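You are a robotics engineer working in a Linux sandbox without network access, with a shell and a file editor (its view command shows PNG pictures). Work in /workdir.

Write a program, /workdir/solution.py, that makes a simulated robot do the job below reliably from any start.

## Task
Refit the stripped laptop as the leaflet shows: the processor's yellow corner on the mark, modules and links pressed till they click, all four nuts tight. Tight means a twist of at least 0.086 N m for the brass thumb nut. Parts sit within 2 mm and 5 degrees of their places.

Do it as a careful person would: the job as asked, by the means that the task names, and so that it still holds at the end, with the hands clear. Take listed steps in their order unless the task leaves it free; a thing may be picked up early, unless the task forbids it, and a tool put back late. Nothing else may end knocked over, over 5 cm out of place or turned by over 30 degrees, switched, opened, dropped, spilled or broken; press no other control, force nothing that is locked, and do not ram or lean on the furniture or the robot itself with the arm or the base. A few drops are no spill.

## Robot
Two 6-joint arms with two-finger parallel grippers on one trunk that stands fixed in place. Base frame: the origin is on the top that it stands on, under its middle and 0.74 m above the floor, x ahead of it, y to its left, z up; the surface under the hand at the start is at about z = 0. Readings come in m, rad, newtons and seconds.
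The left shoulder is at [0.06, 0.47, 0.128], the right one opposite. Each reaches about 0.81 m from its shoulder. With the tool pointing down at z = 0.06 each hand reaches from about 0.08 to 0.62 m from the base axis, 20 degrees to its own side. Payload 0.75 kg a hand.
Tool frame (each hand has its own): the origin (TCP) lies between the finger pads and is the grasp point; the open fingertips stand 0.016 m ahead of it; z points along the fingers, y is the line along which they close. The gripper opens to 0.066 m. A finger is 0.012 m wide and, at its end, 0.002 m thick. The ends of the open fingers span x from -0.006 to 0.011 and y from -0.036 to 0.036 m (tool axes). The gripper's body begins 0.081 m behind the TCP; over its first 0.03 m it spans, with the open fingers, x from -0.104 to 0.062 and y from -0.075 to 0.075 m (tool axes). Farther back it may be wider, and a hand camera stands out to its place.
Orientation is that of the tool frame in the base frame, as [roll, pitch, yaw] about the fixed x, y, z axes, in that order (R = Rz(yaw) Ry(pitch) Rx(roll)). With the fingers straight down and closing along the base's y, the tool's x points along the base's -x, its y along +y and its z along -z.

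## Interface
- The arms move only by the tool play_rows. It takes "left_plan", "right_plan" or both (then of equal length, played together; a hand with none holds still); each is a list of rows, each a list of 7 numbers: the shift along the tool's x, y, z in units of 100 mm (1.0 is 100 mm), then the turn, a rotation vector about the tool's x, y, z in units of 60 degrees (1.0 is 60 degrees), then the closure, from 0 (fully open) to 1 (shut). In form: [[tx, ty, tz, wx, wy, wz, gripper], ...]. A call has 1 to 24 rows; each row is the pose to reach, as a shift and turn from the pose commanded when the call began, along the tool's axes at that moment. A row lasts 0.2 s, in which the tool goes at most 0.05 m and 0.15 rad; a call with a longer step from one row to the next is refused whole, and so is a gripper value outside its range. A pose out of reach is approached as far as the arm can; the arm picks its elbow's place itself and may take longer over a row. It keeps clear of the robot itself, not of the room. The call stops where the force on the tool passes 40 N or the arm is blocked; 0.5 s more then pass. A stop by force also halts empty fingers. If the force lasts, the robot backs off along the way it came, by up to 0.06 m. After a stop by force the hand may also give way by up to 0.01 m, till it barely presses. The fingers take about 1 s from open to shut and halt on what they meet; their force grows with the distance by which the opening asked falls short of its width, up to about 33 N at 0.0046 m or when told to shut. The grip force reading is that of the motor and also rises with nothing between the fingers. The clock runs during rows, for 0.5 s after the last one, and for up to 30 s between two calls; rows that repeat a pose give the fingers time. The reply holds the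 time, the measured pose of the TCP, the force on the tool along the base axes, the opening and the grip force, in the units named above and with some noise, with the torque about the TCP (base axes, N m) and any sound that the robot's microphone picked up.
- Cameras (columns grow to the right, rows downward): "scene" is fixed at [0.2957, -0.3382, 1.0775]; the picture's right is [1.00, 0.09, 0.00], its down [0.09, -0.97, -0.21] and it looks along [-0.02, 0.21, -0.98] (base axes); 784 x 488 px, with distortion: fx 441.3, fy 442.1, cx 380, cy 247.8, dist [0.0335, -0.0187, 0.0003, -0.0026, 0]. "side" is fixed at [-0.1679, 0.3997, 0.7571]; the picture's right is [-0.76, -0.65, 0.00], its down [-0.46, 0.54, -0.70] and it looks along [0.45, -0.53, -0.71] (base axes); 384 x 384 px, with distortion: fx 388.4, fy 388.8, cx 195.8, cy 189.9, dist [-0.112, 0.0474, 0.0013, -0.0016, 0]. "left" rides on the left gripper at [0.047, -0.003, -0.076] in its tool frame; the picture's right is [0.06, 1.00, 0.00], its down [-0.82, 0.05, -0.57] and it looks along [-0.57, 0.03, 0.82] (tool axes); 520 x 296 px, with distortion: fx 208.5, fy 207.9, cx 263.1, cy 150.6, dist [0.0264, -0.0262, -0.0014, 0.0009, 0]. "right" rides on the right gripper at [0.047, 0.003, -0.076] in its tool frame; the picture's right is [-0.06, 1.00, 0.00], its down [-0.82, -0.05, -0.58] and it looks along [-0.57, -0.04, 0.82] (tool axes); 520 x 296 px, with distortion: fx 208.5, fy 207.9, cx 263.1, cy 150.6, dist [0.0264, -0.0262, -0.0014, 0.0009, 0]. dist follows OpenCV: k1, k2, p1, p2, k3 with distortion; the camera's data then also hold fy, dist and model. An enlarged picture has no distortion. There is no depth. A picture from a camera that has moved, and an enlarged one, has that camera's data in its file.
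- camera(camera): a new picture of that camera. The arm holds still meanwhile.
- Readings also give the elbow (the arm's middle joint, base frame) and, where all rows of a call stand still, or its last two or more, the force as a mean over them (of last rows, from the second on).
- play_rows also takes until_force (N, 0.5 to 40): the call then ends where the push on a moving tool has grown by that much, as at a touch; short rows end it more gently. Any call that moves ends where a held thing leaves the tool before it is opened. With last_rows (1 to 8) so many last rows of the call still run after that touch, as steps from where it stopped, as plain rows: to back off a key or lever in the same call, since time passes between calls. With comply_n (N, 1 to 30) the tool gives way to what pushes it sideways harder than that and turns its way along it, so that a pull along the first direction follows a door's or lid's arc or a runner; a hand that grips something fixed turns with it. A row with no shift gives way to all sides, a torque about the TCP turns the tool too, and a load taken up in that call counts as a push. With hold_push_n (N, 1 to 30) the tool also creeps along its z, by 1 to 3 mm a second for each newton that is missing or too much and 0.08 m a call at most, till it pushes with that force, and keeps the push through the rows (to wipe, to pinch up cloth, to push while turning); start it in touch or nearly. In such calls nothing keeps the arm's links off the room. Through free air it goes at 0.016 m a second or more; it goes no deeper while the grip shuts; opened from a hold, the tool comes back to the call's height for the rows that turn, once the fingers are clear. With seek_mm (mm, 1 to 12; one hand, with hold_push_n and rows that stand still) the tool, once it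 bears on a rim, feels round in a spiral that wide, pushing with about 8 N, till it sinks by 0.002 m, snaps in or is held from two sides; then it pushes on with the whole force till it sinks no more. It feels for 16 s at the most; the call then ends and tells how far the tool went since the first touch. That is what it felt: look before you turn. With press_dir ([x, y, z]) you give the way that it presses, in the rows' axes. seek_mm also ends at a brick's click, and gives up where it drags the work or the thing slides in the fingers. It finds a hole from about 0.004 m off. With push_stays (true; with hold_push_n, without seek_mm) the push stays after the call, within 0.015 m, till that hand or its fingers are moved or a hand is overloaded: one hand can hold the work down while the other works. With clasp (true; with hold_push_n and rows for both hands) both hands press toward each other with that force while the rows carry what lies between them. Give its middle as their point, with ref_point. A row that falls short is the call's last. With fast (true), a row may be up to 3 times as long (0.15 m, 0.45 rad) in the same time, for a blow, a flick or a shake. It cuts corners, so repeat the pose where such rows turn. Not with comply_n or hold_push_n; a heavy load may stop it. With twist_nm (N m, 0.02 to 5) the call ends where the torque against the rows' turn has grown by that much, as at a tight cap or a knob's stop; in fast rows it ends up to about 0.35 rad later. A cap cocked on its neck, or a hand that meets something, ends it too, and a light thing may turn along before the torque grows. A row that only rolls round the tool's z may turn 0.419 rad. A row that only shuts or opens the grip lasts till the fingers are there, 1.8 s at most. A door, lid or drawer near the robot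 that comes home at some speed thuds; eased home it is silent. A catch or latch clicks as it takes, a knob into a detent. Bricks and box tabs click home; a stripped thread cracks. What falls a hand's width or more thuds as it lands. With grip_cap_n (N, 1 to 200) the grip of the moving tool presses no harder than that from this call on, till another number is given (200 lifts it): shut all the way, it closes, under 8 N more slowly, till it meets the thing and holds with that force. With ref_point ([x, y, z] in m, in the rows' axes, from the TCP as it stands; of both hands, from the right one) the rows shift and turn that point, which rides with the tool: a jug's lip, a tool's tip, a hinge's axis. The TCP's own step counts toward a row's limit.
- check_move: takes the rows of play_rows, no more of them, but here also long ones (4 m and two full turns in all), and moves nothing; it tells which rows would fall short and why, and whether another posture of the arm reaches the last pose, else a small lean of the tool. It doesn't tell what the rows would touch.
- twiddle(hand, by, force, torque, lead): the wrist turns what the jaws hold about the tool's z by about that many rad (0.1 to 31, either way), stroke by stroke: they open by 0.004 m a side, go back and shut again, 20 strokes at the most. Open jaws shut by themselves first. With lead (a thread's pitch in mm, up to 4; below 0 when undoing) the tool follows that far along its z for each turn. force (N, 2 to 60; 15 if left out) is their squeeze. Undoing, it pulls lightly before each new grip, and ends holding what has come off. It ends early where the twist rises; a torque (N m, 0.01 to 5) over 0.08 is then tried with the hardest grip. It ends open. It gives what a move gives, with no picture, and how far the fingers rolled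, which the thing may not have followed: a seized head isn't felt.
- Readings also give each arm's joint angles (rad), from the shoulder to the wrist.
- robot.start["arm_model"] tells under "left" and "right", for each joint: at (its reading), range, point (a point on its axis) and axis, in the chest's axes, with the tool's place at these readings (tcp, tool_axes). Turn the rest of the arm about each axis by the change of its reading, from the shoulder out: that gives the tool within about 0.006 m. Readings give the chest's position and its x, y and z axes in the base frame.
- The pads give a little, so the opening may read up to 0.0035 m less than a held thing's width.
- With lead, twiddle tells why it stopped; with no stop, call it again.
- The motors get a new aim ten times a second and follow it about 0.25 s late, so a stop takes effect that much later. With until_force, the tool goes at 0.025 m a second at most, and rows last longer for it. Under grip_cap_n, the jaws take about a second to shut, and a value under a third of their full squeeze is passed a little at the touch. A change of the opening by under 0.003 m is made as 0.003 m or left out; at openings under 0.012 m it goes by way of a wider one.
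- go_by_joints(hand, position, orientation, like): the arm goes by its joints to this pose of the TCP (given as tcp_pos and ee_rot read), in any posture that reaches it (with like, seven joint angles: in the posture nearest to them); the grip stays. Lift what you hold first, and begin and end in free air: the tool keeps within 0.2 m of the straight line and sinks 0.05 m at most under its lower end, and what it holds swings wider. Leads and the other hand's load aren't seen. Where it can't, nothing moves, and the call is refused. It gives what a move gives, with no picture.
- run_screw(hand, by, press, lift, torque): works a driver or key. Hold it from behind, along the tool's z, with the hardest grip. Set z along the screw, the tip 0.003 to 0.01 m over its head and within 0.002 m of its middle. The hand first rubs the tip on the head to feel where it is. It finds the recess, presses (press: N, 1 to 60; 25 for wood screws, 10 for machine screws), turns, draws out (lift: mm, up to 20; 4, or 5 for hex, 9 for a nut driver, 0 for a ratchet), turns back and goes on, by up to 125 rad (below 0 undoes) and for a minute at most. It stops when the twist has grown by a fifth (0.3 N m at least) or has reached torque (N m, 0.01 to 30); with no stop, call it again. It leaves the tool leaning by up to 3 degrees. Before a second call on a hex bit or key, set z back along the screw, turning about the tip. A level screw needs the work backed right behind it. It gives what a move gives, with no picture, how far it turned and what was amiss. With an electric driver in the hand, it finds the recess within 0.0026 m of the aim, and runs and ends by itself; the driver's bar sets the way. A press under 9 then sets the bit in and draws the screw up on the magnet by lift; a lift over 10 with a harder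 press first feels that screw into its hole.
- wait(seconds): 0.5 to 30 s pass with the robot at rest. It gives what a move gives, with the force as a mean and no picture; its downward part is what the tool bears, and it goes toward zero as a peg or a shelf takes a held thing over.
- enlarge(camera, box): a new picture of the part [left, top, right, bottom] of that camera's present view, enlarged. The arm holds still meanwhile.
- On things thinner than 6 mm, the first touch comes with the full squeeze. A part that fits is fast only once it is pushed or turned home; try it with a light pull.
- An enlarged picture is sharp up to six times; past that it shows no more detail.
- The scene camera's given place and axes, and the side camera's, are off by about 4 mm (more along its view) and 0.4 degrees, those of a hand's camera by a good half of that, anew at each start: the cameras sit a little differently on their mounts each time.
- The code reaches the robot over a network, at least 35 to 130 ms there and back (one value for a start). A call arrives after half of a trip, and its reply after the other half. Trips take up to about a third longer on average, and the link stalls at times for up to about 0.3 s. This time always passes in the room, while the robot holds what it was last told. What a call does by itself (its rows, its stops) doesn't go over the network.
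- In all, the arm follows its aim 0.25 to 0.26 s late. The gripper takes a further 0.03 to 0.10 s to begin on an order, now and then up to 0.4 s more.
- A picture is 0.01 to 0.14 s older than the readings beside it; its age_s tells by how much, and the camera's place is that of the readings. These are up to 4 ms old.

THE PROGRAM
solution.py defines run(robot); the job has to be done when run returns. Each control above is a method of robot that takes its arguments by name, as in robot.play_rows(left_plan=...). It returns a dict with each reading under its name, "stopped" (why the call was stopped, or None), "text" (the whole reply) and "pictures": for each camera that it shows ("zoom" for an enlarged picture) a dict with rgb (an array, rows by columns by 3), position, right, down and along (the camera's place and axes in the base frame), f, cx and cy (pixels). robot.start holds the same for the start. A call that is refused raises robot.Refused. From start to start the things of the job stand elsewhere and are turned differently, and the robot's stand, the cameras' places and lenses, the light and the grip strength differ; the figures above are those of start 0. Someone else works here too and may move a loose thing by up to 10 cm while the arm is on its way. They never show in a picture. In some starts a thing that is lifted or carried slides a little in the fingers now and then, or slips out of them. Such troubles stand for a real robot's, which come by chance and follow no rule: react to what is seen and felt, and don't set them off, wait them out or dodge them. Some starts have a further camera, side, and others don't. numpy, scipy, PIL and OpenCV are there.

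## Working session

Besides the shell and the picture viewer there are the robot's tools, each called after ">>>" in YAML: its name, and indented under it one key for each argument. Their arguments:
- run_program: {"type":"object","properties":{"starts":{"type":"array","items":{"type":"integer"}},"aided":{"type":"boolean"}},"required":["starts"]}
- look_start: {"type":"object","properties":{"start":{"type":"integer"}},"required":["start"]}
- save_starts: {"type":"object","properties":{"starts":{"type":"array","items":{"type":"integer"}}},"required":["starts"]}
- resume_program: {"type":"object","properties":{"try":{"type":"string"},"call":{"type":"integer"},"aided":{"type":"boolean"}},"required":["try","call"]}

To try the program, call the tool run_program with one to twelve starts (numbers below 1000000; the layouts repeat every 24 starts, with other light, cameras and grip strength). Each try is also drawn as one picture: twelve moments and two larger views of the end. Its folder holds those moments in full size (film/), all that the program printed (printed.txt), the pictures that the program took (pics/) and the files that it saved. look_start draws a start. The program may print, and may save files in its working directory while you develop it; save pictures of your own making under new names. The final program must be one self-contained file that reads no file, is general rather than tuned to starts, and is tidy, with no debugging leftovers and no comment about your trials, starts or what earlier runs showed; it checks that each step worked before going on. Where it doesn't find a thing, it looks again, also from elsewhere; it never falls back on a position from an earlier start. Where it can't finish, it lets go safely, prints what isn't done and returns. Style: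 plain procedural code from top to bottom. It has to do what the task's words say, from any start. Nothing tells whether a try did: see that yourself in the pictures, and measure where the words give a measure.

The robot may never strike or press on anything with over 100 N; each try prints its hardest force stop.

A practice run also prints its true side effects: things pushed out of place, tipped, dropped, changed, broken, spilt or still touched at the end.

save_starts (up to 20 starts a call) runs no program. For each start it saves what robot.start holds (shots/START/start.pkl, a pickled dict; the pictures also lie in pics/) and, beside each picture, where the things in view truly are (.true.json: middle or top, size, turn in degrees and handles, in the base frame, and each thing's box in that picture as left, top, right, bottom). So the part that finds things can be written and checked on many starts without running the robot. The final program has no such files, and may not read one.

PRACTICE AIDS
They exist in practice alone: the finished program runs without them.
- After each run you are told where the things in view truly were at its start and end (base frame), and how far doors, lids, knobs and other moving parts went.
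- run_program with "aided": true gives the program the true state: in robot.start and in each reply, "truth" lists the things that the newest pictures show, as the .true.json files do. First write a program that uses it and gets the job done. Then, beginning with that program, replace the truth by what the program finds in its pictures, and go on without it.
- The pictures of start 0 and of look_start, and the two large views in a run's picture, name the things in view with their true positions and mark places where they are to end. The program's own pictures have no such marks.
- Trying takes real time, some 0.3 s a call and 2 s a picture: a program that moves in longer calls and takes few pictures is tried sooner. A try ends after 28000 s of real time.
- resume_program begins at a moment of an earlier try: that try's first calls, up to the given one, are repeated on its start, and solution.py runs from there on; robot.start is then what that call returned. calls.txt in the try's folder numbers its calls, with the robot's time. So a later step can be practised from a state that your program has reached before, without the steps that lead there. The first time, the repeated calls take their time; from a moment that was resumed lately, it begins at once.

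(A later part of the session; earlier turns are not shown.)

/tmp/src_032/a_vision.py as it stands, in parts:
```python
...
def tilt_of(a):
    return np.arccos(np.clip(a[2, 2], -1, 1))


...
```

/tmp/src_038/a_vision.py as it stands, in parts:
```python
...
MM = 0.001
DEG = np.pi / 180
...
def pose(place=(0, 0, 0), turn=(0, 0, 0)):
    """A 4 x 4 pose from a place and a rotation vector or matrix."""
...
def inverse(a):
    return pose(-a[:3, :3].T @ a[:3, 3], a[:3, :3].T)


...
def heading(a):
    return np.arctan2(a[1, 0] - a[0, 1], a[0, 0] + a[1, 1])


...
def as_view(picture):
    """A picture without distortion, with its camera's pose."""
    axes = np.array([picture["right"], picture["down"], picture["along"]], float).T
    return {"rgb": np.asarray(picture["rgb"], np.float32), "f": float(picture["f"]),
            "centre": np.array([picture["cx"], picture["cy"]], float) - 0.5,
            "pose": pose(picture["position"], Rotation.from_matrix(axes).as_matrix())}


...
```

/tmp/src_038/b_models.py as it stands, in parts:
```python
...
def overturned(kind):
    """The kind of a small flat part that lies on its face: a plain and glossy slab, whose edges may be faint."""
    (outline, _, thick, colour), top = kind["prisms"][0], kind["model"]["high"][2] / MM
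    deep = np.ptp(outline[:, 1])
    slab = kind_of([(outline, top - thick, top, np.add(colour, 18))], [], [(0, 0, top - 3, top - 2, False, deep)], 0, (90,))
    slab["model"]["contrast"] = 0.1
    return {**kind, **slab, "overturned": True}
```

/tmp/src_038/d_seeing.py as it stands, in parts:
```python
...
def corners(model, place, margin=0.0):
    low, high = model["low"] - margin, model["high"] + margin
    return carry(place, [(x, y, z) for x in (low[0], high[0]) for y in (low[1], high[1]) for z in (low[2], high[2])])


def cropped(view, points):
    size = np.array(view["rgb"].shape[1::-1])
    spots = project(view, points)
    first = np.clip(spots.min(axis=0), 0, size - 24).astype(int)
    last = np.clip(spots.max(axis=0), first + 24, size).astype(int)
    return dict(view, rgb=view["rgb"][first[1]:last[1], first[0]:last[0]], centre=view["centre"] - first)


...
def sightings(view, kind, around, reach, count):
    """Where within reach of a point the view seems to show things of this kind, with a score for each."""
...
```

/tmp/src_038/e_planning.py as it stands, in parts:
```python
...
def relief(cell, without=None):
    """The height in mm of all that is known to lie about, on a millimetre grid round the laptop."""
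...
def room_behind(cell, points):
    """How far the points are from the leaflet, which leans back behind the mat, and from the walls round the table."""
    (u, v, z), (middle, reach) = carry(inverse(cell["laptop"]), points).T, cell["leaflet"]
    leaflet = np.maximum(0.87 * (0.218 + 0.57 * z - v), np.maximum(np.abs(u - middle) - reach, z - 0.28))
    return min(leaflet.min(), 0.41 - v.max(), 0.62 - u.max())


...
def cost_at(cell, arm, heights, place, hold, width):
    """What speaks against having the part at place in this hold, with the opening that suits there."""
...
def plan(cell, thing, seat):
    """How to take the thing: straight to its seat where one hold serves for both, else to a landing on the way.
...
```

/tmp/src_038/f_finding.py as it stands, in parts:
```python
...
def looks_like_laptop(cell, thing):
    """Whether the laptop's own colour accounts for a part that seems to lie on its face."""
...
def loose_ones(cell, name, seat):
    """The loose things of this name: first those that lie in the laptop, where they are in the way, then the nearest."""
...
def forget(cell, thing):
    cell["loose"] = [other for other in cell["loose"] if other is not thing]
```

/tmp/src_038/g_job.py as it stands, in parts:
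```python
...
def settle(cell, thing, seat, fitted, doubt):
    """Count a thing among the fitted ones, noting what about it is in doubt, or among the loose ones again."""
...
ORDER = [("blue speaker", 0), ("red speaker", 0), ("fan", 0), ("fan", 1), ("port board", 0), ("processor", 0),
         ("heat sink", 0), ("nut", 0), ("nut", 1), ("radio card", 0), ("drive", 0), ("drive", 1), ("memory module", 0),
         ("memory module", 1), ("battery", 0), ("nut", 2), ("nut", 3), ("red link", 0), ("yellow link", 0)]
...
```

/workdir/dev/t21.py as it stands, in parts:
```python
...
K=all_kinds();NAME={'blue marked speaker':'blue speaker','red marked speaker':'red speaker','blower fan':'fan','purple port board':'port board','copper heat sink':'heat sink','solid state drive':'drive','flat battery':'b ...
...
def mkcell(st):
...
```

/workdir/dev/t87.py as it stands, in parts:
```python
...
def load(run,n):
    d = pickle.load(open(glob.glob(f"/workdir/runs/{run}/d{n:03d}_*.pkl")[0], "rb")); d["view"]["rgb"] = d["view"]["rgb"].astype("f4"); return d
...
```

```bash
cd /workdir && cat src/c_arm.py; ls runs/038_start82; head -c 1500 runs/038_start82/calls.txt; cat dev/t21.py dev/t85.py
```

```text
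# ------------------------------------------------------------------ the arms

HANDS = ("left", "right")
UPPER_ARM, FOREARM, HAND, WIDEST = (0.0595, 0, 0.3), 0.3, 0.1998, 0.066
DOWN, TIP = pose(turn=np.diag([-1.0, 1.0, -1.0])), pose([0, 0, 0.016])
STIFFNESS = np.array([43, 265, 227, 10, 37, 10.0])
# What may be amiss in an arm's readings: its six joints' zeros, its camera's mount, its stand and its fingers' seat.
ARM_DOUBT = np.r_[0.012, 0.02, 0.02, [0.05] * 3, [3 * MM] * 3, [0.005] * 3, [6 * MM] * 2, 2 * MM, 0.002, 0.002, 0.008,
                  0.4 * MM, 0.3 * MM, 0.4 * MM]
ARM_DRIFT = np.r_[[0.0003] * 3, [0.0006] * 3, [0] * 6, 0.25 * MM, 0.25 * MM, 0.1 * MM, 0, 0, 0.0005, 0, 0, 0]
NUDGE = np.r_[[0] * 12, 7 * MM, 7 * MM, 0, 0, 0, 0.02, 0, 0, 0]
VIEW_DOUBT = np.r_[0.12 * MM, 0.12 * MM, 0.35 * MM, 0.003, 0.003, 0.001]


def about(axis, angle):
    return pose(turn=np.eye(3)[axis] * angle)


def raised(place, height):
    return pose([0, 0, height]) @ place


def tool_at(arm, q):
    elbow = pose(arm["shoulder"]) @ about(2, q[0]) @ about(1, q[1]) @ pose(UPPER_ARM) @ about(1, q[2])
    return elbow @ pose([0, 0, FOREARM], [0, 0, q[3]]) @ about(1, q[4]) @ pose([0, 0, HAND], [0, 0, q[5]])


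def joints_at(arm, tool):
    """The joint angles, elbow up, for a pose of the tool; the arm is stretched toward a pose out of reach."""
    wrist = tool[:3, 3] - HAND * tool[:3, 2] - arm["shoulder"]
    upper, kink = norm(UPPER_ARM), np.arctan2(UPPER_ARM[0], UPPER_ARM[2])
    bend = np.arccos(np.clip((wrist @ wrist - upper ** 2 - FOREARM ** 2) / (2 * upper * FOREARM), -1, 1))
    waist = np.arctan2(wrist[1], wrist[0])
    lift = np.arctan2(norm(wrist[:2]), wrist[2]) - np.arctan2(FOREARM * np.sin(bend), upper + FOREARM * np.cos(bend))
    rest = (about(2, waist) @ about(1, lift + bend))[:3, :3].T @ tool[:3, :3]
    return np.array([waist, lift - kink, bend + kink, np.arctan2(rest[1, 2], rest[0, 2]),
                     np.arccos(np.clip(rest[2, 2], -1, 1)), np.arctan2(rest[2, 1], -rest[2, 0])])


def true_tool(arm, q=None, errors=None):
    """Where the tool truly is at these readings of the joints."""
    errors = arm["errors"] if errors is None else errors
    return pose(errors[12:15], errors[15:18]) @ tool_at(arm, (arm["q"] if q is None else q) + errors[:6]) @ pose(errors[18:])


def mount(arm, errors):
    return pose(errors[6:9], errors[9:12]) @ arm["eye"]


def readings_for(arm, tool):
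    """The readings of the joints at which the tool truly has this pose."""
    errors = arm["errors"]
    return joints_at(arm, inverse(pose(errors[12:15], errors[15:18])) @ tool @ pose(-errors[18:])) - errors[:6]


def read_tool(reply, hand):
    return pose(reply[hand + "_tcp_pos"], Rotation.from_euler("xyz", reply[hand + "_ee_rot"]).as_matrix())


def new_arm(start, hand):
    arm = {"hand": hand, "side": 1 if hand == "left" else -1, "closure": 0.0, "held": None, "busy": True,
           "lead": np.zeros(6), "adrift": False,
           "shoulder": np.add(start["chest position"], start["arm_model"][hand]["point"][1]),
           "eye": inverse(read_tool(start, hand)) @ as_view(start["pictures"][hand])["pose"],
           "lens": as_view(start["pictures"][hand]), "errors": np.r_[[0] * 18, 1.4 * MM, 0, 0], "doubt": np.diag(ARM_DOUBT ** 2)}
    take_readings(arm, start)
    return arm


def take_readings(arm, reply):
    hand = arm["hand"]
    arm["q"] = joints_at(arm, read_tool(reply, hand))
    arm["opening"] = reply[hand + "_opening"]
    arm["force"] = np.array(reply.get(hand + "_mean force", reply[hand + "_force"]))
    arm["twist"] = reply[hand + "_moment"][2]


def friction_leads(arm, q):
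    """By how much each joint's command leads the joint while it turns backward, and forward."""
    tool = tool_at(arm, q)
    wrist, tip = [norm(carry(tool, [0, 0, -back])[:2] - arm["shoulder"][:2]) for back in (HAND, 0)]
    sag = np.array([0, 2 - 47 * wrist, -8.5, 0, 1 - 69 * (tip - wrist), 0])
    friction = np.array([2.6, 29 * wrist, 7, 3, 4, 3])
    return 0.001 * (sag - friction), 0.001 * (sag + friction)


def leads_toward(arm, start, goal, lead):
    """The leads for going from start to goal: by their friction for the joints that turn, else as they are."""
    backward, forward = friction_leads(arm, goal)
    return np.where(np.abs(goal - start) > 0.004, np.where(goal > start, forward, backward), lead)


def levers(arm):
    """How the fingertips shift and turn, in the base's axes, with each joint."""
    tool = true_tool(arm)
    steps = [gap(tool @ TIP, true_tool(arm, arm["q"] + step) @ TIP) for step in 1e-4 * np.eye(6)]
    return np.kron(np.eye(2), tool[:3, :3]) @ np.transpose(steps) / 1e-4


def row_between(start, goal, closure):
    return [*(gap(start, goal) / np.repeat([0.1, np.pi / 3], 3)).tolist(), closure]


def lose(arm):
    print(f"A {arm['held']['kind']['name']} has slipped out of the {arm['hand']} hand.")
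    arm["held"] = None


def play(cell, arm, aims, **options):
    """Play rows through the given commands (joint angles). Returns why they were stopped, or None."""
    way = [arm["q"] + arm["lead"]]
    for aim in aims:
        step = gap(tool_at(arm, way[-1]), tool_at(arm, aim))
        rows = max(norm(step[:3]) / 0.048, norm(step[3:]) / 0.146)
        way += list(np.linspace(way[-1], aim, int(1.4 * rows) + 2 if rows > 1 else 2)[1:])
    for first in range(1, len(way), 24):
        chunk, commanded = way[first:first + 24], tool_at(arm, way[first - 1])
        rows = [row_between(commanded, tool_at(arm, aim), arm["closure"]) for aim in chunk]
        reply = cell["robot"].play_rows(**{arm["hand"] + "_plan": rows}, **options)
        take_readings(arm, reply)
        cell["heard"] += [reply["heard"]] if "heard" in reply else []
        short = [key for key in reply if "out of reach" in key]
        arm["lead"] = chunk[-1] - arm["q"]
        if arm["held"] and "left the tool" in str(reply["stopped"]):
            lose(arm)
        if reply["stopped"] or short:
            arm.update(lead=np.mean(friction_leads(arm, arm["q"]), axis=0), adrift=True)
            return reply["stopped"] or short[0]
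    return None


def way_between(arm, start, goal):
    """Joint angles along a way on which the tool swings round the shoulder at an even radius and height."""
    ends = [tool_at(arm, q) for q in (start, goal)]
    first, last = [(end[0, 3] - arm["shoulder"][0]) + 1j * (end[1, 3] - arm["shoulder"][1]) for end in ends]
    count = int(max(norm(ends[1][:3, 3] - ends[0][:3, 3]) / 0.006, np.abs(goal - start).max() / 0.025)) + 1
    way = []
    for share in np.arange(1, count) / count:
        tool = tool_at(arm, start + share * (goal - start))
        spot = (abs(first) + share * (abs(last) - abs(first))) * np.exp(1j * (np.angle(first) + share * np.angle(last / first)))
        tool[:3, 3] = [*(arm["shoulder"][:2] + [spot.real, spot.imag]), (1 - share) * ends[0][2, 3] + share * ends[1][2, 3]]
        way.append(joints_at(arm, tool))
    return way + [goal]


def move(cell, arm, *tools, pace=0.045):
    """Move the tool through true poses, at most pace a row, with each joint's command ahead of it by its friction."""
    way = [arm["q"]]
    for tool in tools:
        way += way_between(arm, way[-1], readings_for(arm, tool))
    lead, anchor, aims, pending = arm["lead"], arm["q"], [], None
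    last = tool_at(arm, anchor + lead)
    for q in way[1:]:
        lead, anchor = leads_toward(arm, anchor, q, lead), np.where(np.abs(q - anchor) > 0.004, q, anchor)
        step = gap(last, tool_at(arm, q + lead))
        if pending is not None and (norm(step[:3]) > pace or norm(step[3:]) > 0.14):
            aims.append(pending)
            last = tool_at(arm, pending)
        pending = q + lead
    return play(cell, arm, aims + [pending])


def miss(arm, target):
    """How far the fingertips are from where target has them."""
    return (true_tool(arm) @ TIP - target @ TIP)[:3, 3]


def steer(cell, arm, target, aside):
    """Come straight down to target in even steps, learning from each how far the commands must lead.

    Comes again from above till the fingertips end within aside of their line. Returns whether they do."""
    for attempt, slack in enumerate(aside * np.array([1, 1, 1.3, 2])):
        off = miss(arm, target)
        on_line = readings_for(arm, raised(target, off[2]))
        if norm(off[:2]) > 2.5 * MM or off[2] < 7 * MM or np.abs(on_line - arm["q"]).max() > 0.012:
            move(cell, arm, raised(target, max(off[2], 11 * MM)), pace=0.01)
        top, forces = max(miss(arm, target)[2], 0), []
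        if not attempt:
            arm["bias"] = leads_toward(arm, readings_for(arm, raised(target, top)), readings_for(arm, target), arm["lead"])
        arm["unloaded"], heights = 2.0, np.linspace(top, 0, int(top / 0.003) + 2)[1:]
        for step, height in enumerate([*heights, 0, 0, 0]):
            if step >= len(heights) and miss(arm, target)[2] < 2 * MM:
                break
            if play(cell, arm, [readings_for(arm, raised(target, height)) + arm["bias"]]) or arm["force"][2] > 9:
                return False
            arm["bias"] = arm["bias"] + max(0.45, 1 / (step + 1.5)) * (arm["lead"] - arm["bias"])
            forces.append(arm["force"][2])
        arm["unloaded"] = max(np.median(forces), 1.5)
        if norm(miss(arm, target)[:2]) < slack:
            return True
    return False


def lower(cell, arm, target, beyond):
    """Go on down from where steer has led, till something bears the hand or it is by beyond under target."""
    height = (true_tool(arm, arm["q"] + arm["lead"] - arm["bias"]) @ TIP - target @ TIP)[2, 3]
    for _ in range(14):
        way_left = miss(arm, target)[2] + beyond
        height -= min(way_left, 2.5 * MM)
        if (way_left < 0.8 * MM or arm["force"][2] > arm["unloaded"] + 3.5
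                or play(cell, arm, [readings_for(arm, raised(target, height)) + arm["bias"]])):
            break


def push(cell, arm, force):
    """Push straight down by so many newtons more, on something that the hand already touches."""
    return play(cell, arm, [arm["q"] + arm["lead"] - share * force * levers(arm)[2] / STIFFNESS for share in (0.5, 1)])


def relax(cell, arm):
    """Take all push off the hand, where it is."""
    return play(cell, arm, [arm["q"] + np.mean(friction_leads(arm, arm["q"]), axis=0)] * 2)


def set_opening(cell, arm, opening):
    arm["closure"] = float(np.clip((WIDEST - opening) / WIDEST, 0, 1))
    return play(cell, arm, [arm["q"] + arm["lead"]] * 3)
calls.txt
film
film.png
pics
printed.txt
solution.py
1 3.1 s play_rows
2 3.9 s go_by_joints
3 6.6 s play_rows
4 7.5 s go_by_joints
5 7.6 s enlarge
6 8.2 s enlarge
7 8.4 s enlarge
8 8.6 s enlarge
9 8.8 s enlarge
10 8.9 s enlarge
11 9.0 s enlarge
12 9.2 s enlarge
13 9.3 s enlarge
14 9.4 s enlarge
15 44.4 s play_rows
16 45.2 s play_rows
17 46.0 s play_rows
18 46.1 s enlarge
19 47.1 s play_rows
20 47.3 s enlarge
21 48.8 s play_rows
22 49.6 s play_rows
23 50.6 s play_rows
24 50.7 s enlarge
25 56.9 s play_rows
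26 58.9 s play_rows
27 59.7 s play_rows
28 60.5 s play_rows
29 60.6 s enlarge
30 62.1 s play_rows
31 62.9 s play_rows
32 63.7 s play_rows
33 63.8 s enlarge
34 65.8 s play_rows
35 66.5 s play_rows
36 67.4 s play_rows
37 67.5 s enlarge
38 70.4 s play_rows
39 71.2 s play_rows
40 72.0 s play_rows
41 72.1 s enlarge
42 78.0 s play_rows
43 78.8 s go_by_joints
44 84.0 s play_rows
45 84.8 s play_rows
46 85.5 s play_rows
47 85.7 s enlarge
48 86.7 s play_rows
49 86.8 s enlarge
50 88.1 s play_rows
51 88.9 s play_rows
52 89.7 s play_rows
53 89.8 s enlarge
54 95.9 s play_rows
55 97.5 s play_rows
56 98.3 s play_rows
57 99.1 s play_rows
58 99.2 s enlarge
59 100.8 s play_rows
60 101.5 s play_rows
61 102.4 s play_rows
62 102.5 s enlarge
63 104.2 s play_rows
64 105.0 s play_rows
65 105.8 s play_rows
66 105.9 s enlarge
67 108.8 s play_rows
68 109.6 s play_rows
69 110.4 s play_rows
70 110.5 s enlarge
71 114.7 s play_rows
72 115.5 s play_rows
73 116.7 s play_rows
74 117.5 s play_rows
75 117.6 s enlarge
76 122.8 s play_rows
77 123.6 s go_by_joints
78exec(open("/workdir/dev/lib.py").read())
import json
K=all_kinds();NAME={'blue marked speaker':'blue speaker','red marked speaker':'red speaker','blower fan':'fan','purple port board':'port board','copper heat sink':'heat sink','solid state drive':'drive','flat battery':'battery','brass thumb nut':'nut'}
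can_reach=lambda *a:True
def mkcell(st):
    start=pickle.load(open(f'/workdir/shots/{st}/start.pkl','rb'));truth={}
    for f in glob.glob(f'/workdir/shots/{st}/pics/*.true.json'):
        for t in json.load(open(f))['things']: truth[tuple(t['centre'])]=t
    sh={0:-.1,10:-.1,16:-.1,6:-.05,7:-.05,8:-.05,23:-.05,21:.05}.get(st,0)
    cell=dict(laptop=pose([.305,-.041+sh,0],[0,0,-np.pi/2]),mat=shape(mat_prisms(),50),prisms=laptop_prisms(),bench=shape(laptop_prisms(),2),doubts=[],rests=[],loose=[],fitted=[],kinds=K,arms=[new_arm(start,h) for h in HANDS])
    cell['leaflet']=(pickle.load(open('/workdir/dev/leaflets.pkl','rb'))[st%24][0]*MM,0.222)
    for t in truth.values():
        n=NAME.get(t['name'],t['name']);m=K[n]['model'];T=pose(t['centre'],[0,0,t['yaw']*DEG])@pose(-(m['low']+m['high'])/2)
        if t['tilt']>45: n="toppled nut"; T=pose([*t['centre'][:2],0],[0,0,0.02]); cell['loose'].append(dict(kind=K[n],pose=T)); continue
        T[2,3]=max(T[2,3],t['foot_top_z'][1]-m['high'][2]) 
        cell['loose'].append(dict(kind=K[n],pose=T))
    return cell
if __name__=='__main__':
  for st in map(int,sys.argv[1:]):
    cell=mkcell(st);t0=time.time();out=[]
    for n,k in ORDER:
        u,v,z=K[n]['seats'][k];seat=cell['laptop']@pose(np.array([u,v,z])*MM)
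        th=(loose_ones(cell,n,seat)+[None])[0]
        if th:
            s=n.split()[0][:4]+n.split()[-1][0]+':'
            for leg in range(3):
                w=plan(cell,th,seat)
                if not w: s+='NONE';break
                s+=f"{w['arm']['hand'][0].upper()}{np.degrees(w['lean']):.0f}({w['cost']:.1f})"
                if w['final']: break
                th.update(pose=w['goal']); th.update(w.get('after',{}))
            if len(s)>18 or 'NONE' in s or w['cost']>2: out.append(s)
            forget(cell,th)
        if n=='nut': seat[2,3]=0.0298
        settle(cell,dict(kind=K[n]),seat,True,None)
    print(st,f'{time.time()-t0:.0f}s',*out,flush=True)
exec(open("/workdir/dev/t21.py").read().split("if __name__")[0])
rng=np.random.default_rng(int(sys.argv[1]))
for n in sys.argv[2:]:
  for rep in range(8):
    st=int(rng.integers(24)); cell=mkcell(st)
    for m,k in ORDER:
        if m==n: break
        seat=cell['laptop']@pose(np.array(K[m]['seats'][k])*MM)
        th=(loose_ones(cell,m,seat)+[None])[0]
        if th: forget(cell,th)
        if m=='nut': seat[2,3]=0.0298
        settle(cell,dict(kind=K[m]),seat,True,None)
    seat=cell['laptop']@pose(np.array(K[n]['seats'][0])*MM); th=loose_ones(cell,n,seat)[0]; base=th["pose"]; th["kind"]=overturned(K[n]); H=relief(cell,th)
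    for _ in range(500):
        s=rng.uniform(); T=pose([*(s*base[:2,3]+(1-s)*seat[:2,3]+rng.normal(0,.04,2)),0],[0,0,rng.uniform(0,6.3)])
        under=-clearance(cell,H,carry(T,th["kind"]["model"]["points"]*[1.1,1.1,0]))
        if np.ptp(under)<0.5*MM: break
    th["pose"]=raised(T,under.max()); t0=time.time(); w=plan(cell,th,seat)
    L=inverse(cell["laptop"]); s=f"{n} {st} at {((L@th['pose'])[:3,3]/MM).round()} h{heading(L@th['pose'])/DEG:.0f}"
    if w:
        tool=w["goal"]@w["hold"]; low=corners(th["kind"]["model"],w["goal"])[:,2].min()
        s+=f" {w['arm']['hand']} lean {w['lean']/DEG:.0f} final {w['final']} cost {w['cost']:.1f} angle {tilt_of(w['goal'])/DEG:.0f} low {low/MM:.0f} tip {((L@tool@TIP)[:3,3]/MM).round()} q {readings_for(w['arm'],tool).round(1)}"
    print(s,f"{time.time()-t0:.1f}s",flush=True)
```

```bash
cd /workdir && cat src/d_seeing.py; cat dev/pm.py
```

```text
# ------------------------------------------------------------------ looking

SURE, FAIR, LIKELY = 0.6, 0.52, 0.35


def enlarged(cell, camera, lens, points=None):
    """A new picture without distortion: the camera's whole view, or the part of it that holds these points."""
    size = np.array(lens["rgb"].shape[1::-1])
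    spots = np.array([[0, 0], size]) if points is None else np.clip(project(lens, points), 0, size)
    half = size / 2 * np.clip((np.ptp(spots, axis=0) / size).max(), 1 / 6, 1)
    middle = np.clip((spots.min(axis=0) + spots.max(axis=0)) / 2, half, size - half)
    frame = np.r_[middle - half, middle + half].round().astype(int).tolist()
    return as_view(cell["robot"].enlarge(camera=camera, box=frame)["pictures"]["zoom"])


def camera_at(arm, q, errors):
    return true_tool(arm, q, errors) @ mount(arm, errors)


def look(cell, arm, points=None):
    """A picture of the hand's camera, with its true pose and with what the fingers hide."""
    play(cell, arm, [arm["q"] + arm["lead"]])
    eye = camera_at(arm, arm["q"], arm["errors"])
    view = dict(enlarged(cell, arm["hand"], dict(arm["lens"], pose=eye), points), pose=eye, q=arm["q"])
    view["blind"] = [carry(inverse(mount(arm, arm["errors"])), (bulk + [0, arm["opening"] / 2, 0]) * [1, side, 1])
                     for bulk in FINGER_BULK for side in (-1, 1)]
    return view


def corners(model, place, margin=0.0):
    low, high = model["low"] - margin, model["high"] + margin
    return carry(place, [(x, y, z) for x in (low[0], high[0]) for y in (low[1], high[1]) for z in (low[2], high[2])])


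def cropped(view, points):
    size = np.array(view["rgb"].shape[1::-1])
    spots = project(view, points)
    first = np.clip(spots.min(axis=0), 0, size - 24).astype(int)
    last = np.clip(spots.max(axis=0), first + 24, size).astype(int)
    return dict(view, rgb=view["rgb"][first[1]:last[1], first[0]:last[0]], centre=view["centre"] - first)


def learn(arm, view, model, place=None, covers=()):
    """Fit a model whose place is known (the tool's, if none is given), and lay what differs to the arm's errors.

    A fit well off the expected place counts only where it is clearly better: then the laptop has been nudged."""
    def seen(errors):
        return inverse(camera_at(arm, view["q"], errors)) @ (true_tool(arm, view["q"], errors) if place is None else place)

    def attempt(guess, search, nudge=0, handicap=0.0):
        unsure = arm["doubt"] + np.diag(ARM_DRIFT ** 2 + (nudge * NUDGE) ** 2)
        doubt = slope @ unsure @ slope.T + lever @ np.diag(VIEW_DOUBT ** 2) @ lever.T
        found, share, knowledge = fit([view], model, guess, doubt, search, covers, prior)
        return found, share - handicap, 0.2 * knowledge, unsure, doubt

    expected = seen(arm["errors"])
    slope = np.transpose([gap(expected, seen(arm["errors"] + step)) for step in 1e-5 * np.eye(len(ARM_DOUBT))]) / 1e-5
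    view["pose"] = camera_at(arm, view["q"], arm["errors"])
    prior = view["pose"] @ expected
    tip = inverse(prior) @ true_tool(arm, view["q"]) @ TIP
    lever = np.transpose([gap(np.eye(4), tip @ pose(step[:3], step[3:]) @ inverse(tip)) for step in 1e-5 * np.eye(6)]) / 1e-5
    spread = np.sqrt(np.trace((slope @ arm["doubt"] @ slope.T)[:2, :2]))
    best = attempt(prior, np.clip(4 * spread, 0.002, 0.016))
    for shift in sorted(((u, v, 0) for u in range(-2, 3) for v in range(-2, 3)), key=norm)[:21]:
        if best[1] < 0.5:
            best = max(best, attempt(prior @ pose(0.014 * np.array(shift)), 0.012, 3, 0.07), key=by_score)
    sideways = [(2.7 * MM, 0, 0), (-2.7 * MM, 0, 0), (0, 2.7 * MM, 0), (0, -2.7 * MM, 0)]
    best = max([best] + [attempt(best[0] @ pose(shift), 0.002, 1, 0.15) for shift in sideways], key=by_score)
    found, share, knowledge, unsure, doubt = best
    if share < 0.4:
        return False
    gain = unsure @ slope.T
    arm["errors"] = arm["errors"] + gain @ np.linalg.solve(doubt, gap(prior, found))
    unsure = unsure - gain @ knowledge @ np.linalg.solve(np.eye(6) + doubt @ knowledge, gain.T)
    arm["doubt"] = (unsure + unsure.T) / 2
    view["pose"] = camera_at(arm, view["q"], arm["errors"])
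    return True


def discord(view, model, place, covers):
    """How unlike the model's colours are those that the view shows on its upper faces."""
    faces = paint(view, model, place)
    faces[hidden_pixels(view, covers)] = -1
    kernel = np.ones((3, 3), np.uint8)
    faces[cv2.erode(faces, kernel) != cv2.dilate(faces, kernel)] = -1
    offs, weights = [], []
    for face, area in zip(*np.unique(faces[(faces >= 0) & (faces % 2 == 0)], return_counts=True)):
        off = tints(np.median(view["rgb"][faces == face], axis=0)) - tints(model["colours"][face])
        offs.append(off * [0.6, 0.6, 0.2] if model["shiny"][face] else off)
        weights.append(area ** 0.25)
    if not offs:
        return 1.0
    offs = np.array(offs)
    offs[:, 2] -= np.clip(np.average(offs[:, 2], weights=weights), -0.2, 0.2)
    return float(np.average(np.minimum(np.linalg.norm(offs, axis=1), 1), weights=weights))


def match(views, model, guess, doubt, search, covers=(), prior=None):
    """The fitted pose, and a score that is near 1 where edges and colours suit."""
    views = [cropped(view, corners(model, guess, 1.5 * search + 5 * MM)) for view in views]
    model = model["as seen"](views[-1], guess) if "as seen" in model else model
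    place, share, _ = fit(views, model, guess, doubt, search, covers, prior)
    return place, share - 0.7 * discord(views[-1], model, place, covers)


def by_score(found):
    return found[1]


def levelled(place):
    return pose(place[:3, 3], [0, 0, heading(place)])


def recognise(views, kind, guess, search, covers=()):
    """The likeliest pose near guess of a thing that may lie aslant, or turned so that it looks much the same."""
    def attempt(place, reach, tilt):
        found, score = match(views, kind["model"], place, [reach, reach, 0.006, tilt, tilt, 0.15], reach, covers)
        return found, score - 0.4 * tilt - 0.12 * kind["overturned"]

    def turned(place, tilt):
        return [attempt(place @ pose(kind["pivot"], [0, 0, turn]) @ pose(-kind["pivot"]), 0.003, tilt) for turn in kind["alike"]]

    flat = attempt(levelled(guess), search, 0.005)
    best = max([flat] + turned(flat[0], 0.005), key=by_score)
    if kind["toppled"]:
        return max([best, attempt(best[0], 0.003, 0.005)], key=by_score)
    middle = (kind["model"]["low"] + kind["model"]["high"]) / 2
    tilts = [(0, 0)] + [(0.22, 0), (-0.22, 0), (0, 0.22), (0, -0.22)] * int(best[1] < SURE)
    aslant = max([attempt(guess, search, 0.15)]
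                 + [attempt(best[0] @ pose(middle, [a, b, 0]) @ pose(-middle), search, 0.15) for a, b in tilts], key=by_score)
    return best if best[1] > aslant[1] else max([aslant] + turned(aslant[0], 0.15), key=by_score)


def right_way_round(view, kind, place):
    """The pose, turned end for end where the view has the part's dark print at the other end."""
    def light(at):
        return sample(view["rgb"], project(view, carry(at, kind["ink"]))[None]).sum()

    return min([place, place @ about(2, np.pi)], key=light) if len(kind["ink"]) else place


def sightings(view, kind, around, reach, count):
    """Where within reach of a point the view seems to show things of this kind, with a score for each."""
    model, places = kind["model"], []
    turns = np.arange(0, 1 if kind["round"] else 360, 10) * DEG
    span = norm(model["high"] - model["low"])
    for rough, _ in likely_places(view, model, pose(around), reach, turns[::2], 2 * count + 4, 14 + 90 * span):
        nearby = cropped(view, corners(model, rough, 0.7 * span))
        places += likely_places(nearby, model, pose(rough[:3, 3]), 0.15 * span, turns, 1, 45)
    return [recognise([view], kind, place, 0.005) for place, _ in sorted(places, key=by_score)[::-1][:count]]


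def overview(cell):
    """The scene camera's picture of the work place, put together from enlarged pieces."""
    lens, times = cell["scene"], 3
    size = np.array(lens["rgb"].shape[1::-1])
    whole = dict(lens, f=lens["f"] * times, centre=(lens["centre"] + 0.5) * times - 0.5,
                 rgb=np.zeros((*size[::-1] * times, 3), np.float32))
    area = np.stack(np.meshgrid(np.linspace(-0.53, 0.53, 40), np.linspace(-0.3, 0.33, 30), [0.0]), axis=-1)
    spots = np.clip(project(lens, carry(cell["laptop"], area.reshape(-1, 3))), 0, size - 1)
    step = size / times - 12
    first = spots.min(axis=0)
    for piece in np.unique((spots - first) // step, axis=0):
        corner = np.clip(first + piece * step - 6, 0, size - size / times)
        frame = np.r_[corner, corner + size / times].astype(int).tolist()
        view = as_view(cell["robot"].enlarge(camera="scene", box=frame)["pictures"]["zoom"])
        scale = whole["f"] / view["f"]
        cv2.warpAffine(view["rgb"], np.c_[scale * np.eye(2), whole["centre"] - scale * view["centre"]],
                       tuple(size * times), whole["rgb"], cv2.INTER_LINEAR, cv2.BORDER_TRANSPARENT)
    return whole
import sys, glob, cv2, numpy as np
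run, ncol, w, a, b = sys.argv[1], *map(int, sys.argv[2:6]); step = int(sys.argv[6]) if len(sys.argv) > 6 else 1
calls = [l.split() for l in open(f"/workdir/runs/{run}/calls.txt") if "enlarge" in l]
files = sorted(glob.glob(f"/workdir/runs/{run}/pics/*zoom*.png"), key=lambda f: int(f.split("/")[-1].split("_")[0]))
print(len(calls), len(files))
ims = []
for k, (c, f) in enumerate(zip(calls, files)):
    if a <= float(c[1]) <= b:
        im = cv2.imread(f)
        if im.shape[1] / im.shape[0] < 1.7: continue
        im = cv2.resize(im, (w, w * 296 // 520), interpolation=cv2.INTER_AREA)
        cv2.putText(im, f"{f.split('/')[-1][:4]} c{c[0]} {c[1]}", (2, 12), 0, 0.42, (0, 255, 255), 1); ims.append(im)
ims = ims[::step]; print(len(ims))
while len(ims) % ncol: ims.append(np.zeros_like(ims[0]))
cv2.imwrite("/tmp/a.jpg", np.vstack([np.hstack(ims[i:i + ncol]) for i in range(0, len(ims), ncol)]))
```

```bash
cd /workdir && ls -l --time-style=full-iso runs/038_start*/solution.py runs/038_start*/film.png | awk '{print $7, $9}' | sort; cat runs/038_start83/printed.txt | head -40; cat runs/038_start83/pics/1805_zoom.json; cat dev/lib.py
```

```text
00:00:00.000000000 runs/038_start72/film.png
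00:00:00.000000000 runs/038_start73/film.png
00:00:00.000000000 runs/038_start74/film.png
00:00:00.000000000 runs/038_start75/film.png
00:00:00.000000000 runs/038_start76/film.png
00:00:00.000000000 runs/038_start77/film.png
00:00:00.000000000 runs/038_start78/film.png
00:00:00.000000000 runs/038_start79/film.png
00:00:00.000000000 runs/038_start80/film.png
00:00:00.000000000 runs/038_start81/film.png
00:00:00.000000000 runs/038_start82/film.png
00:00:00.000000000 runs/038_start83/film.png
15:14:11.931430263 runs/038_start83/solution.py
15:14:12.580404346 runs/038_start81/solution.py
15:14:17.632604234 runs/038_start79/solution.py
15:14:17.703261277 runs/038_start73/solution.py
15:14:43.382136229 runs/038_start77/solution.py
15:14:44.999571718 runs/038_start75/solution.py
15:14:47.836357342 runs/038_start72/solution.py
15:14:48.206995529 runs/038_start74/solution.py
15:15:12.255418987 runs/038_start76/solution.py
15:15:13.044381020 runs/038_start80/solution.py
15:15:15.264125947 runs/038_start82/solution.py
15:15:16.558829787 runs/038_start78/solution.py
A processor has slipped out of the right hand.
A drive has slipped out of the right hand.
Not done: a drive is not fitted; a memory module is not fitted; a memory module is not fitted; a battery is not fitted; a nut is not fitted; a nut is not fitted; a red link is not fitted; a yellow link is not fitted
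{"position": [0.5385, -0.2014, 0.2935], "right": [-0.1089, -0.9904, -0.0853], "down": [-0.9421, 0.0755, 0.3266], "along": [-0.317, 0.116, -0.9413], "f": 366.2, "cx": 258.0, "cy": 264.4, "age_s": 0.025}import sys, glob, pickle, time
src = "".join(open(f).read() for f in sorted(glob.glob("/workdir/src/[a-y]_*.py")))
exec(compile(src, "src", "exec"))
from PIL import Image, ImageDraw
np.set_printoptions(precision=1, suppress=True, linewidth=200)
def tilt_of(a):
    return np.arccos(np.clip(a[2, 2], -1, 1))
def rundir(r):
    a = r.split(":"); return sorted(glob.glob(f"/workdir/runs/{int(a[0]):03d}_start{a[1] if len(a) > 1 else '*'}"))[0]
def ld(r, n):
    f = glob.glob(f"{rundir(r)}/d{int(n):03d}_*.pkl")[0]; d = pickle.load(open(f, "rb")); d["view"]["rgb"] = d["view"]["rgb"].astype(np.float32); d["file"] = f; return d
def cellof(r, n): return pickle.load(open(f"{rundir(r)}/cell{n}.pkl", "rb"))
def g(x): return f"{x[:3]/MM}{x[3:]/DEG}"
def overlay(view, model, T, covers=()):
    im = view["rgb"].clip(0, 255).astype("u1").copy()
    m = edge_matches(view, model, T, covers, 3)
    if m is not None:
        off, w, _ = edge_terms(m, T, 0.8)
        for p, ww, w0 in zip(m["spot"], w, m["weight"]):
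            cv2.circle(im, tuple(int(x) for x in p * 16), 10, (0, 255, 0) if ww > 0.4 * w0 else (255, 0, 255), -1, cv2.LINE_AA, 4)
    return im
def mont(ims, n, w, out="/tmp/a.jpg"):
    ims = [np.array(Image.fromarray(np.asarray(i).clip(0,255).astype("u1")).resize((w, int(w * i.shape[0] / i.shape[1])), Image.LANCZOS)) for i in ims]
    h = max(i.shape[0] for i in ims); W = np.zeros((h * ((len(ims) + n - 1) // n), w * n, 3), "u1")
    for k, i in enumerate(ims): W[k // n * h:k // n * h + i.shape[0], k % n * w:k % n * w + w] = i
    Image.fromarray(W).save(out, quality=92)
```

View /workdir/runs/038_start83/pics/1805_zoom.png

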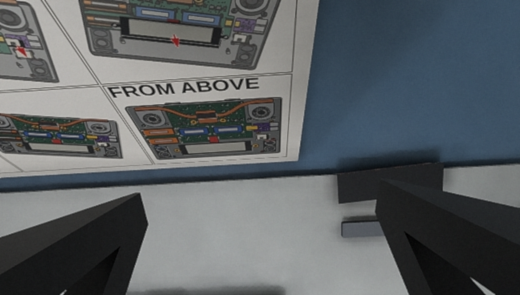

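```bash
cd /workdir && cat > dev/t90.py <<'E'
exec(open("/workdir/dev/t21.py").read().split("if __name__")[0])
cell=mkcell(11); n="drive"
for m,k in ORDER:
    if (m,k)==("drive",1): break
    seat=cell['laptop']@pose(np.array(K[m]['seats'][k])*MM)
    th=(loose_ones(cell,m,seat)+[None])[0]
    if th: forget(cell,th)
    if m=='nut': seat[2,3]=0.0298
    settle(cell,dict(kind=K[m]),seat,True,None)
print(cell["leaflet"])
seat=cell['laptop']@pose(np.array(K[n]['seats'][1])*MM); th=loose_ones(cell,n,seat)[0]; th["kind"]=overturned(K[n])
th["pose"]=pose([0.508,-0.287,0.008],[0,0,-np.pi/2])
w=plan(cell,th,seat); print("plan",w and (w["arm"]["hand"],w["lean"]/DEG,w["cost"],w["final"]))
forget(cell,th); cell["kinds"]["overturned drive"]=th["kind"]; cell["mirages"]=[]
def ldv(k):
    f=f"/workdir/runs/038_start83/pics/{k}_zoom"; d=json.load(open(f+".json")); d["rgb"]=np.array(Image.open(f+".png").convert("RGB")); return as_view(d)
for k in (1771,1805,1817,2209,2245,2343):
    v=ldv(k)
    s=sightings(v,th["kind"],np.array([0.508,-0.287,0.013]),0.12,2)
    for p,sc in s:
        t={"kind":th["kind"],"pose":p,"patch":cropped(v,corners(th["kind"]["model"],p))}
        print(k,p[:3,3]/MM,heading(p)/DEG,tilt_of(p)/DEG,round(sc,2),"room",room_behind(cell,np.linspace(p[:3,3],v["pose"][:3,3],100)),"laptoplike",looks_like_laptop(cell,t))
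E
python dev/t90.py; sed -n 1,400p src/a_vision.py | grep -n "def " 
```

```text
(-0.033, 0.222)
plan ('right', np.float64(42.0), np.float64(3.3351078802265475), True)
1771 [ 495.6 -273.3   22. ] 90.23606064368542 0.021741792829713023 0.7 room 0.041056015571761 laptoplike False
1771 [ 569.8 -157.5   17. ] 88.14690945502451 18.981521176146522 0.47 room -0.032320970175449444 laptoplike False
1805 [ 555.5 -155.9    9.9] 90.25852702390677 0.03348422457234279 0.36 room -0.023369268769903803 laptoplike False
1805 [ 541.5 -153.2    3.6] 87.03742509127021 0.03659206555705138 0.6 room -0.014314233585652864 laptoplike False
1817 [ 510.1 -273.9    9.3] 90.7404558334288 0.10527231510112867 0.81 room 0.04389354430556522 laptoplike False
1817 [ 510.9 -275.4   11.1] 90.06068016430658 7.941769253543605 0.73 room 0.04536657573080291 laptoplike False
2209 [ 555.2 -156.2   10.6] 90.30447469512679 0.02880970448305133 0.36 room -0.02273497008133279 laptoplike False
2209 [ 543.6 -156.     7.1] 91.27735535085208 15.515098436778851 0.43 room -0.01441614817636076 laptoplike False
2245 [ 510.2 -274.     9.4] 90.73728172787364 0.09294445508844029 0.79 room 0.04399757379153721 laptoplike False
2245 [ 510.2 -276.4    9.4] 90.77137280358781 0.09705187760361975 0.75 room 0.0463757651372558 laptoplike False
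2343 [ 510.2 -273.7    9. ] 90.77072339004188 0.08699676831933253 0.8 room 0.04368376454924158 laptoplike False
2343 [ 510.2 -276.     8.9] 90.77700902658187 0.07175737026129027 0.73 room 0.046043154444003614 laptoplike False
19:def pose(place=(0, 0, 0), turn=(0, 0, 0)):
28:def inverse(a):
32:def carry(a, points):
36:def turn_of(a):
40:def gap(a, b):
46:def heading(a):
50:def norm(v):
56:def box(u, v, wide, deep, corner=0.0):
66:def disc(u, v, radius, deep=None, start=0, end=360):
72:def shape(prisms, spacing=1.0, ground=(135, 140, 150, 1)):
102:def as_view(picture):
110:def shrunk(view, times):
118:def pixels(view, seen):
123:def project(view, points):
127:def sample(image, where, outside=0):
132:def fill(canvas, outlines, value):
136:def paint(view, model, place, canvas=None, value=None):
153:def hidden_pixels(view, covers):
163:def visible_edges(view, model, place, covers):
175:    def face_at(offset):
188:def edge_matches(view, model, place, covers, reach):
219:def edge_terms(match, place, spread):
233:def fit(views, model, guess, doubt, search, covers=(), prior=None):
270:def plan_view(view, middle, reach, grain):
285:def tints(rgb):
291:def ridges(rgb):
299:def likely_places(view, model, rest, reach, turns, count, fineness):
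```

```bash
cd /workdir && python dev/t21.py 2>/dev/null; cat > dev/t91.py <<'E'
exec(open("/workdir/dev/t21.py").read().split("if __name__")[0])
for st in range(24):
    cell=mkcell(st); n="radio card"
    for m,k in ORDER:
        if m==n: break
        seat=cell['laptop']@pose(np.array(K[m]['seats'][k])*MM)
        th=(loose_ones(cell,m,seat)+[None])[0]
        if th: forget(cell,th)
        if m=='nut': seat[2,3]=0.0298
        settle(cell,dict(kind=K[m]),seat,True,None)
    seat=cell['laptop']@pose(np.array(K[n]['seats'][0])*MM); th=(loose_ones(cell,n,seat)+[None])[0]
    if not th: print(st,"none"); continue
    s=f"{st} at {(inverse(cell['laptop'])@th['pose'])[:2,3]/MM}"
    for leg in range(3):
        w=plan(cell,th,seat)
        if not w: s+=' NONE';break
        tool=inverse(cell["laptop"])@w["goal"]@w["hold"]
        s+=f" | {w['arm']['hand'][0].upper()} lean {np.degrees(w['lean']):.0f} cost {w['cost']:.1f} w{w['width']/MM:.0f} back {-tool[:2,2]*10} room {cost_at(cell,w['arm'],relief(cell,th),w['goal'],w['hold'],w['width'])[2]/MM:.1f}"
        if w['final']: break
        th.update(pose=w['goal'])
    print(s,flush=True)
E
python dev/t91.py
```

```text
0 at [-330.  -36.] | R lean 35 cost 2.6 w21 back [ 5.7 -0. ] room -0.6
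1 at [-330.  -36.] | L lean 35 cost 1.0 w21 back [-5.7  0. ] room 1.6
2 at [-330.  -36.] | L lean 35 cost 1.0 w21 back [-5.7  0. ] room 1.6
3 at [-330.  -36.] | L lean 35 cost 1.0 w21 back [-5.7  0. ] room 1.6
4 at [-330.  -36.] | L lean 35 cost 1.0 w21 back [-5.7  0. ] room 1.6
5 at [-330.  -36.] | L lean 35 cost 1.0 w21 back [-5.7  0. ] room 1.6
6 at [-330.  -36.] | L lean 10 cost 2.8 w21 back [0.  1.7] room 2.0 | R lean 10 cost 0.1 w21 back [ 1.7 -0. ] room 1.2
7 at [-330.  -36.] | L lean 10 cost 2.8 w21 back [-1.2  1.2] room 2.0 | R lean 10 cost 0.1 w21 back [ 1.7 -0. ] room 1.2
8 at [-330.  -36.] | L lean 10 cost 2.8 w21 back [-1.2  1.2] room 2.0 | R lean 10 cost 0.1 w21 back [ 1.7 -0. ] room 1.2
9 at [-330.  -36.] | L lean 35 cost 1.0 w21 back [-5.7  0. ] room 1.6
10 at [-330.  -36.] | R lean 35 cost 2.6 w21 back [ 5.7 -0. ] room -0.6
11 at [-330.  -36.] | L lean 35 cost 1.0 w21 back [-5.7  0. ] room 1.6
12 at [-330.  -36.] | L lean 35 cost 1.0 w21 back [-5.7  0. ] room 1.6
13 at [-330.  -36.] | L lean 35 cost 1.0 w21 back [-5.7  0. ] room 1.6
14 at [-330.  -36.] | L lean 35 cost 1.0 w21 back [-5.7  0. ] room 1.6
15 at [-330.  -36.] | L lean 35 cost 1.0 w21 back [-5.7  0. ] room 1.6
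16 at [-330.  -36.] | R lean 35 cost 2.6 w21 back [ 5.7 -0. ] room -0.6
17 at [-330.  -36.] | L lean 35 cost 1.0 w21 back [-5.7  0. ] room 1.6
18 at [-330.  -36.] | L lean 35 cost 1.0 w21 back [-5.7  0. ] room 1.6
19 at [-330.  -36.] | L lean 35 cost 1.0 w21 back [-5.7  0. ] room 1.6
20 at [-330.  -36.] | L lean 35 cost 1.0 w21 back [-5.7  0. ] room 1.6
21 at [-330.  -36.] | L lean 35 cost 0.9 w21 back [-5.7  0. ] room 1.6
22 at [-330.  -36.] | L lean 35 cost 1.0 w21 back [-5.7  0. ] room 1.6
23 at [-330.  -36.] | L lean 10 cost 2.8 w21 back [-1.2  1.2] room 2.0 | R lean 10 cost 0.1 w21 back [ 1.7 -0. ] room 1.2
```

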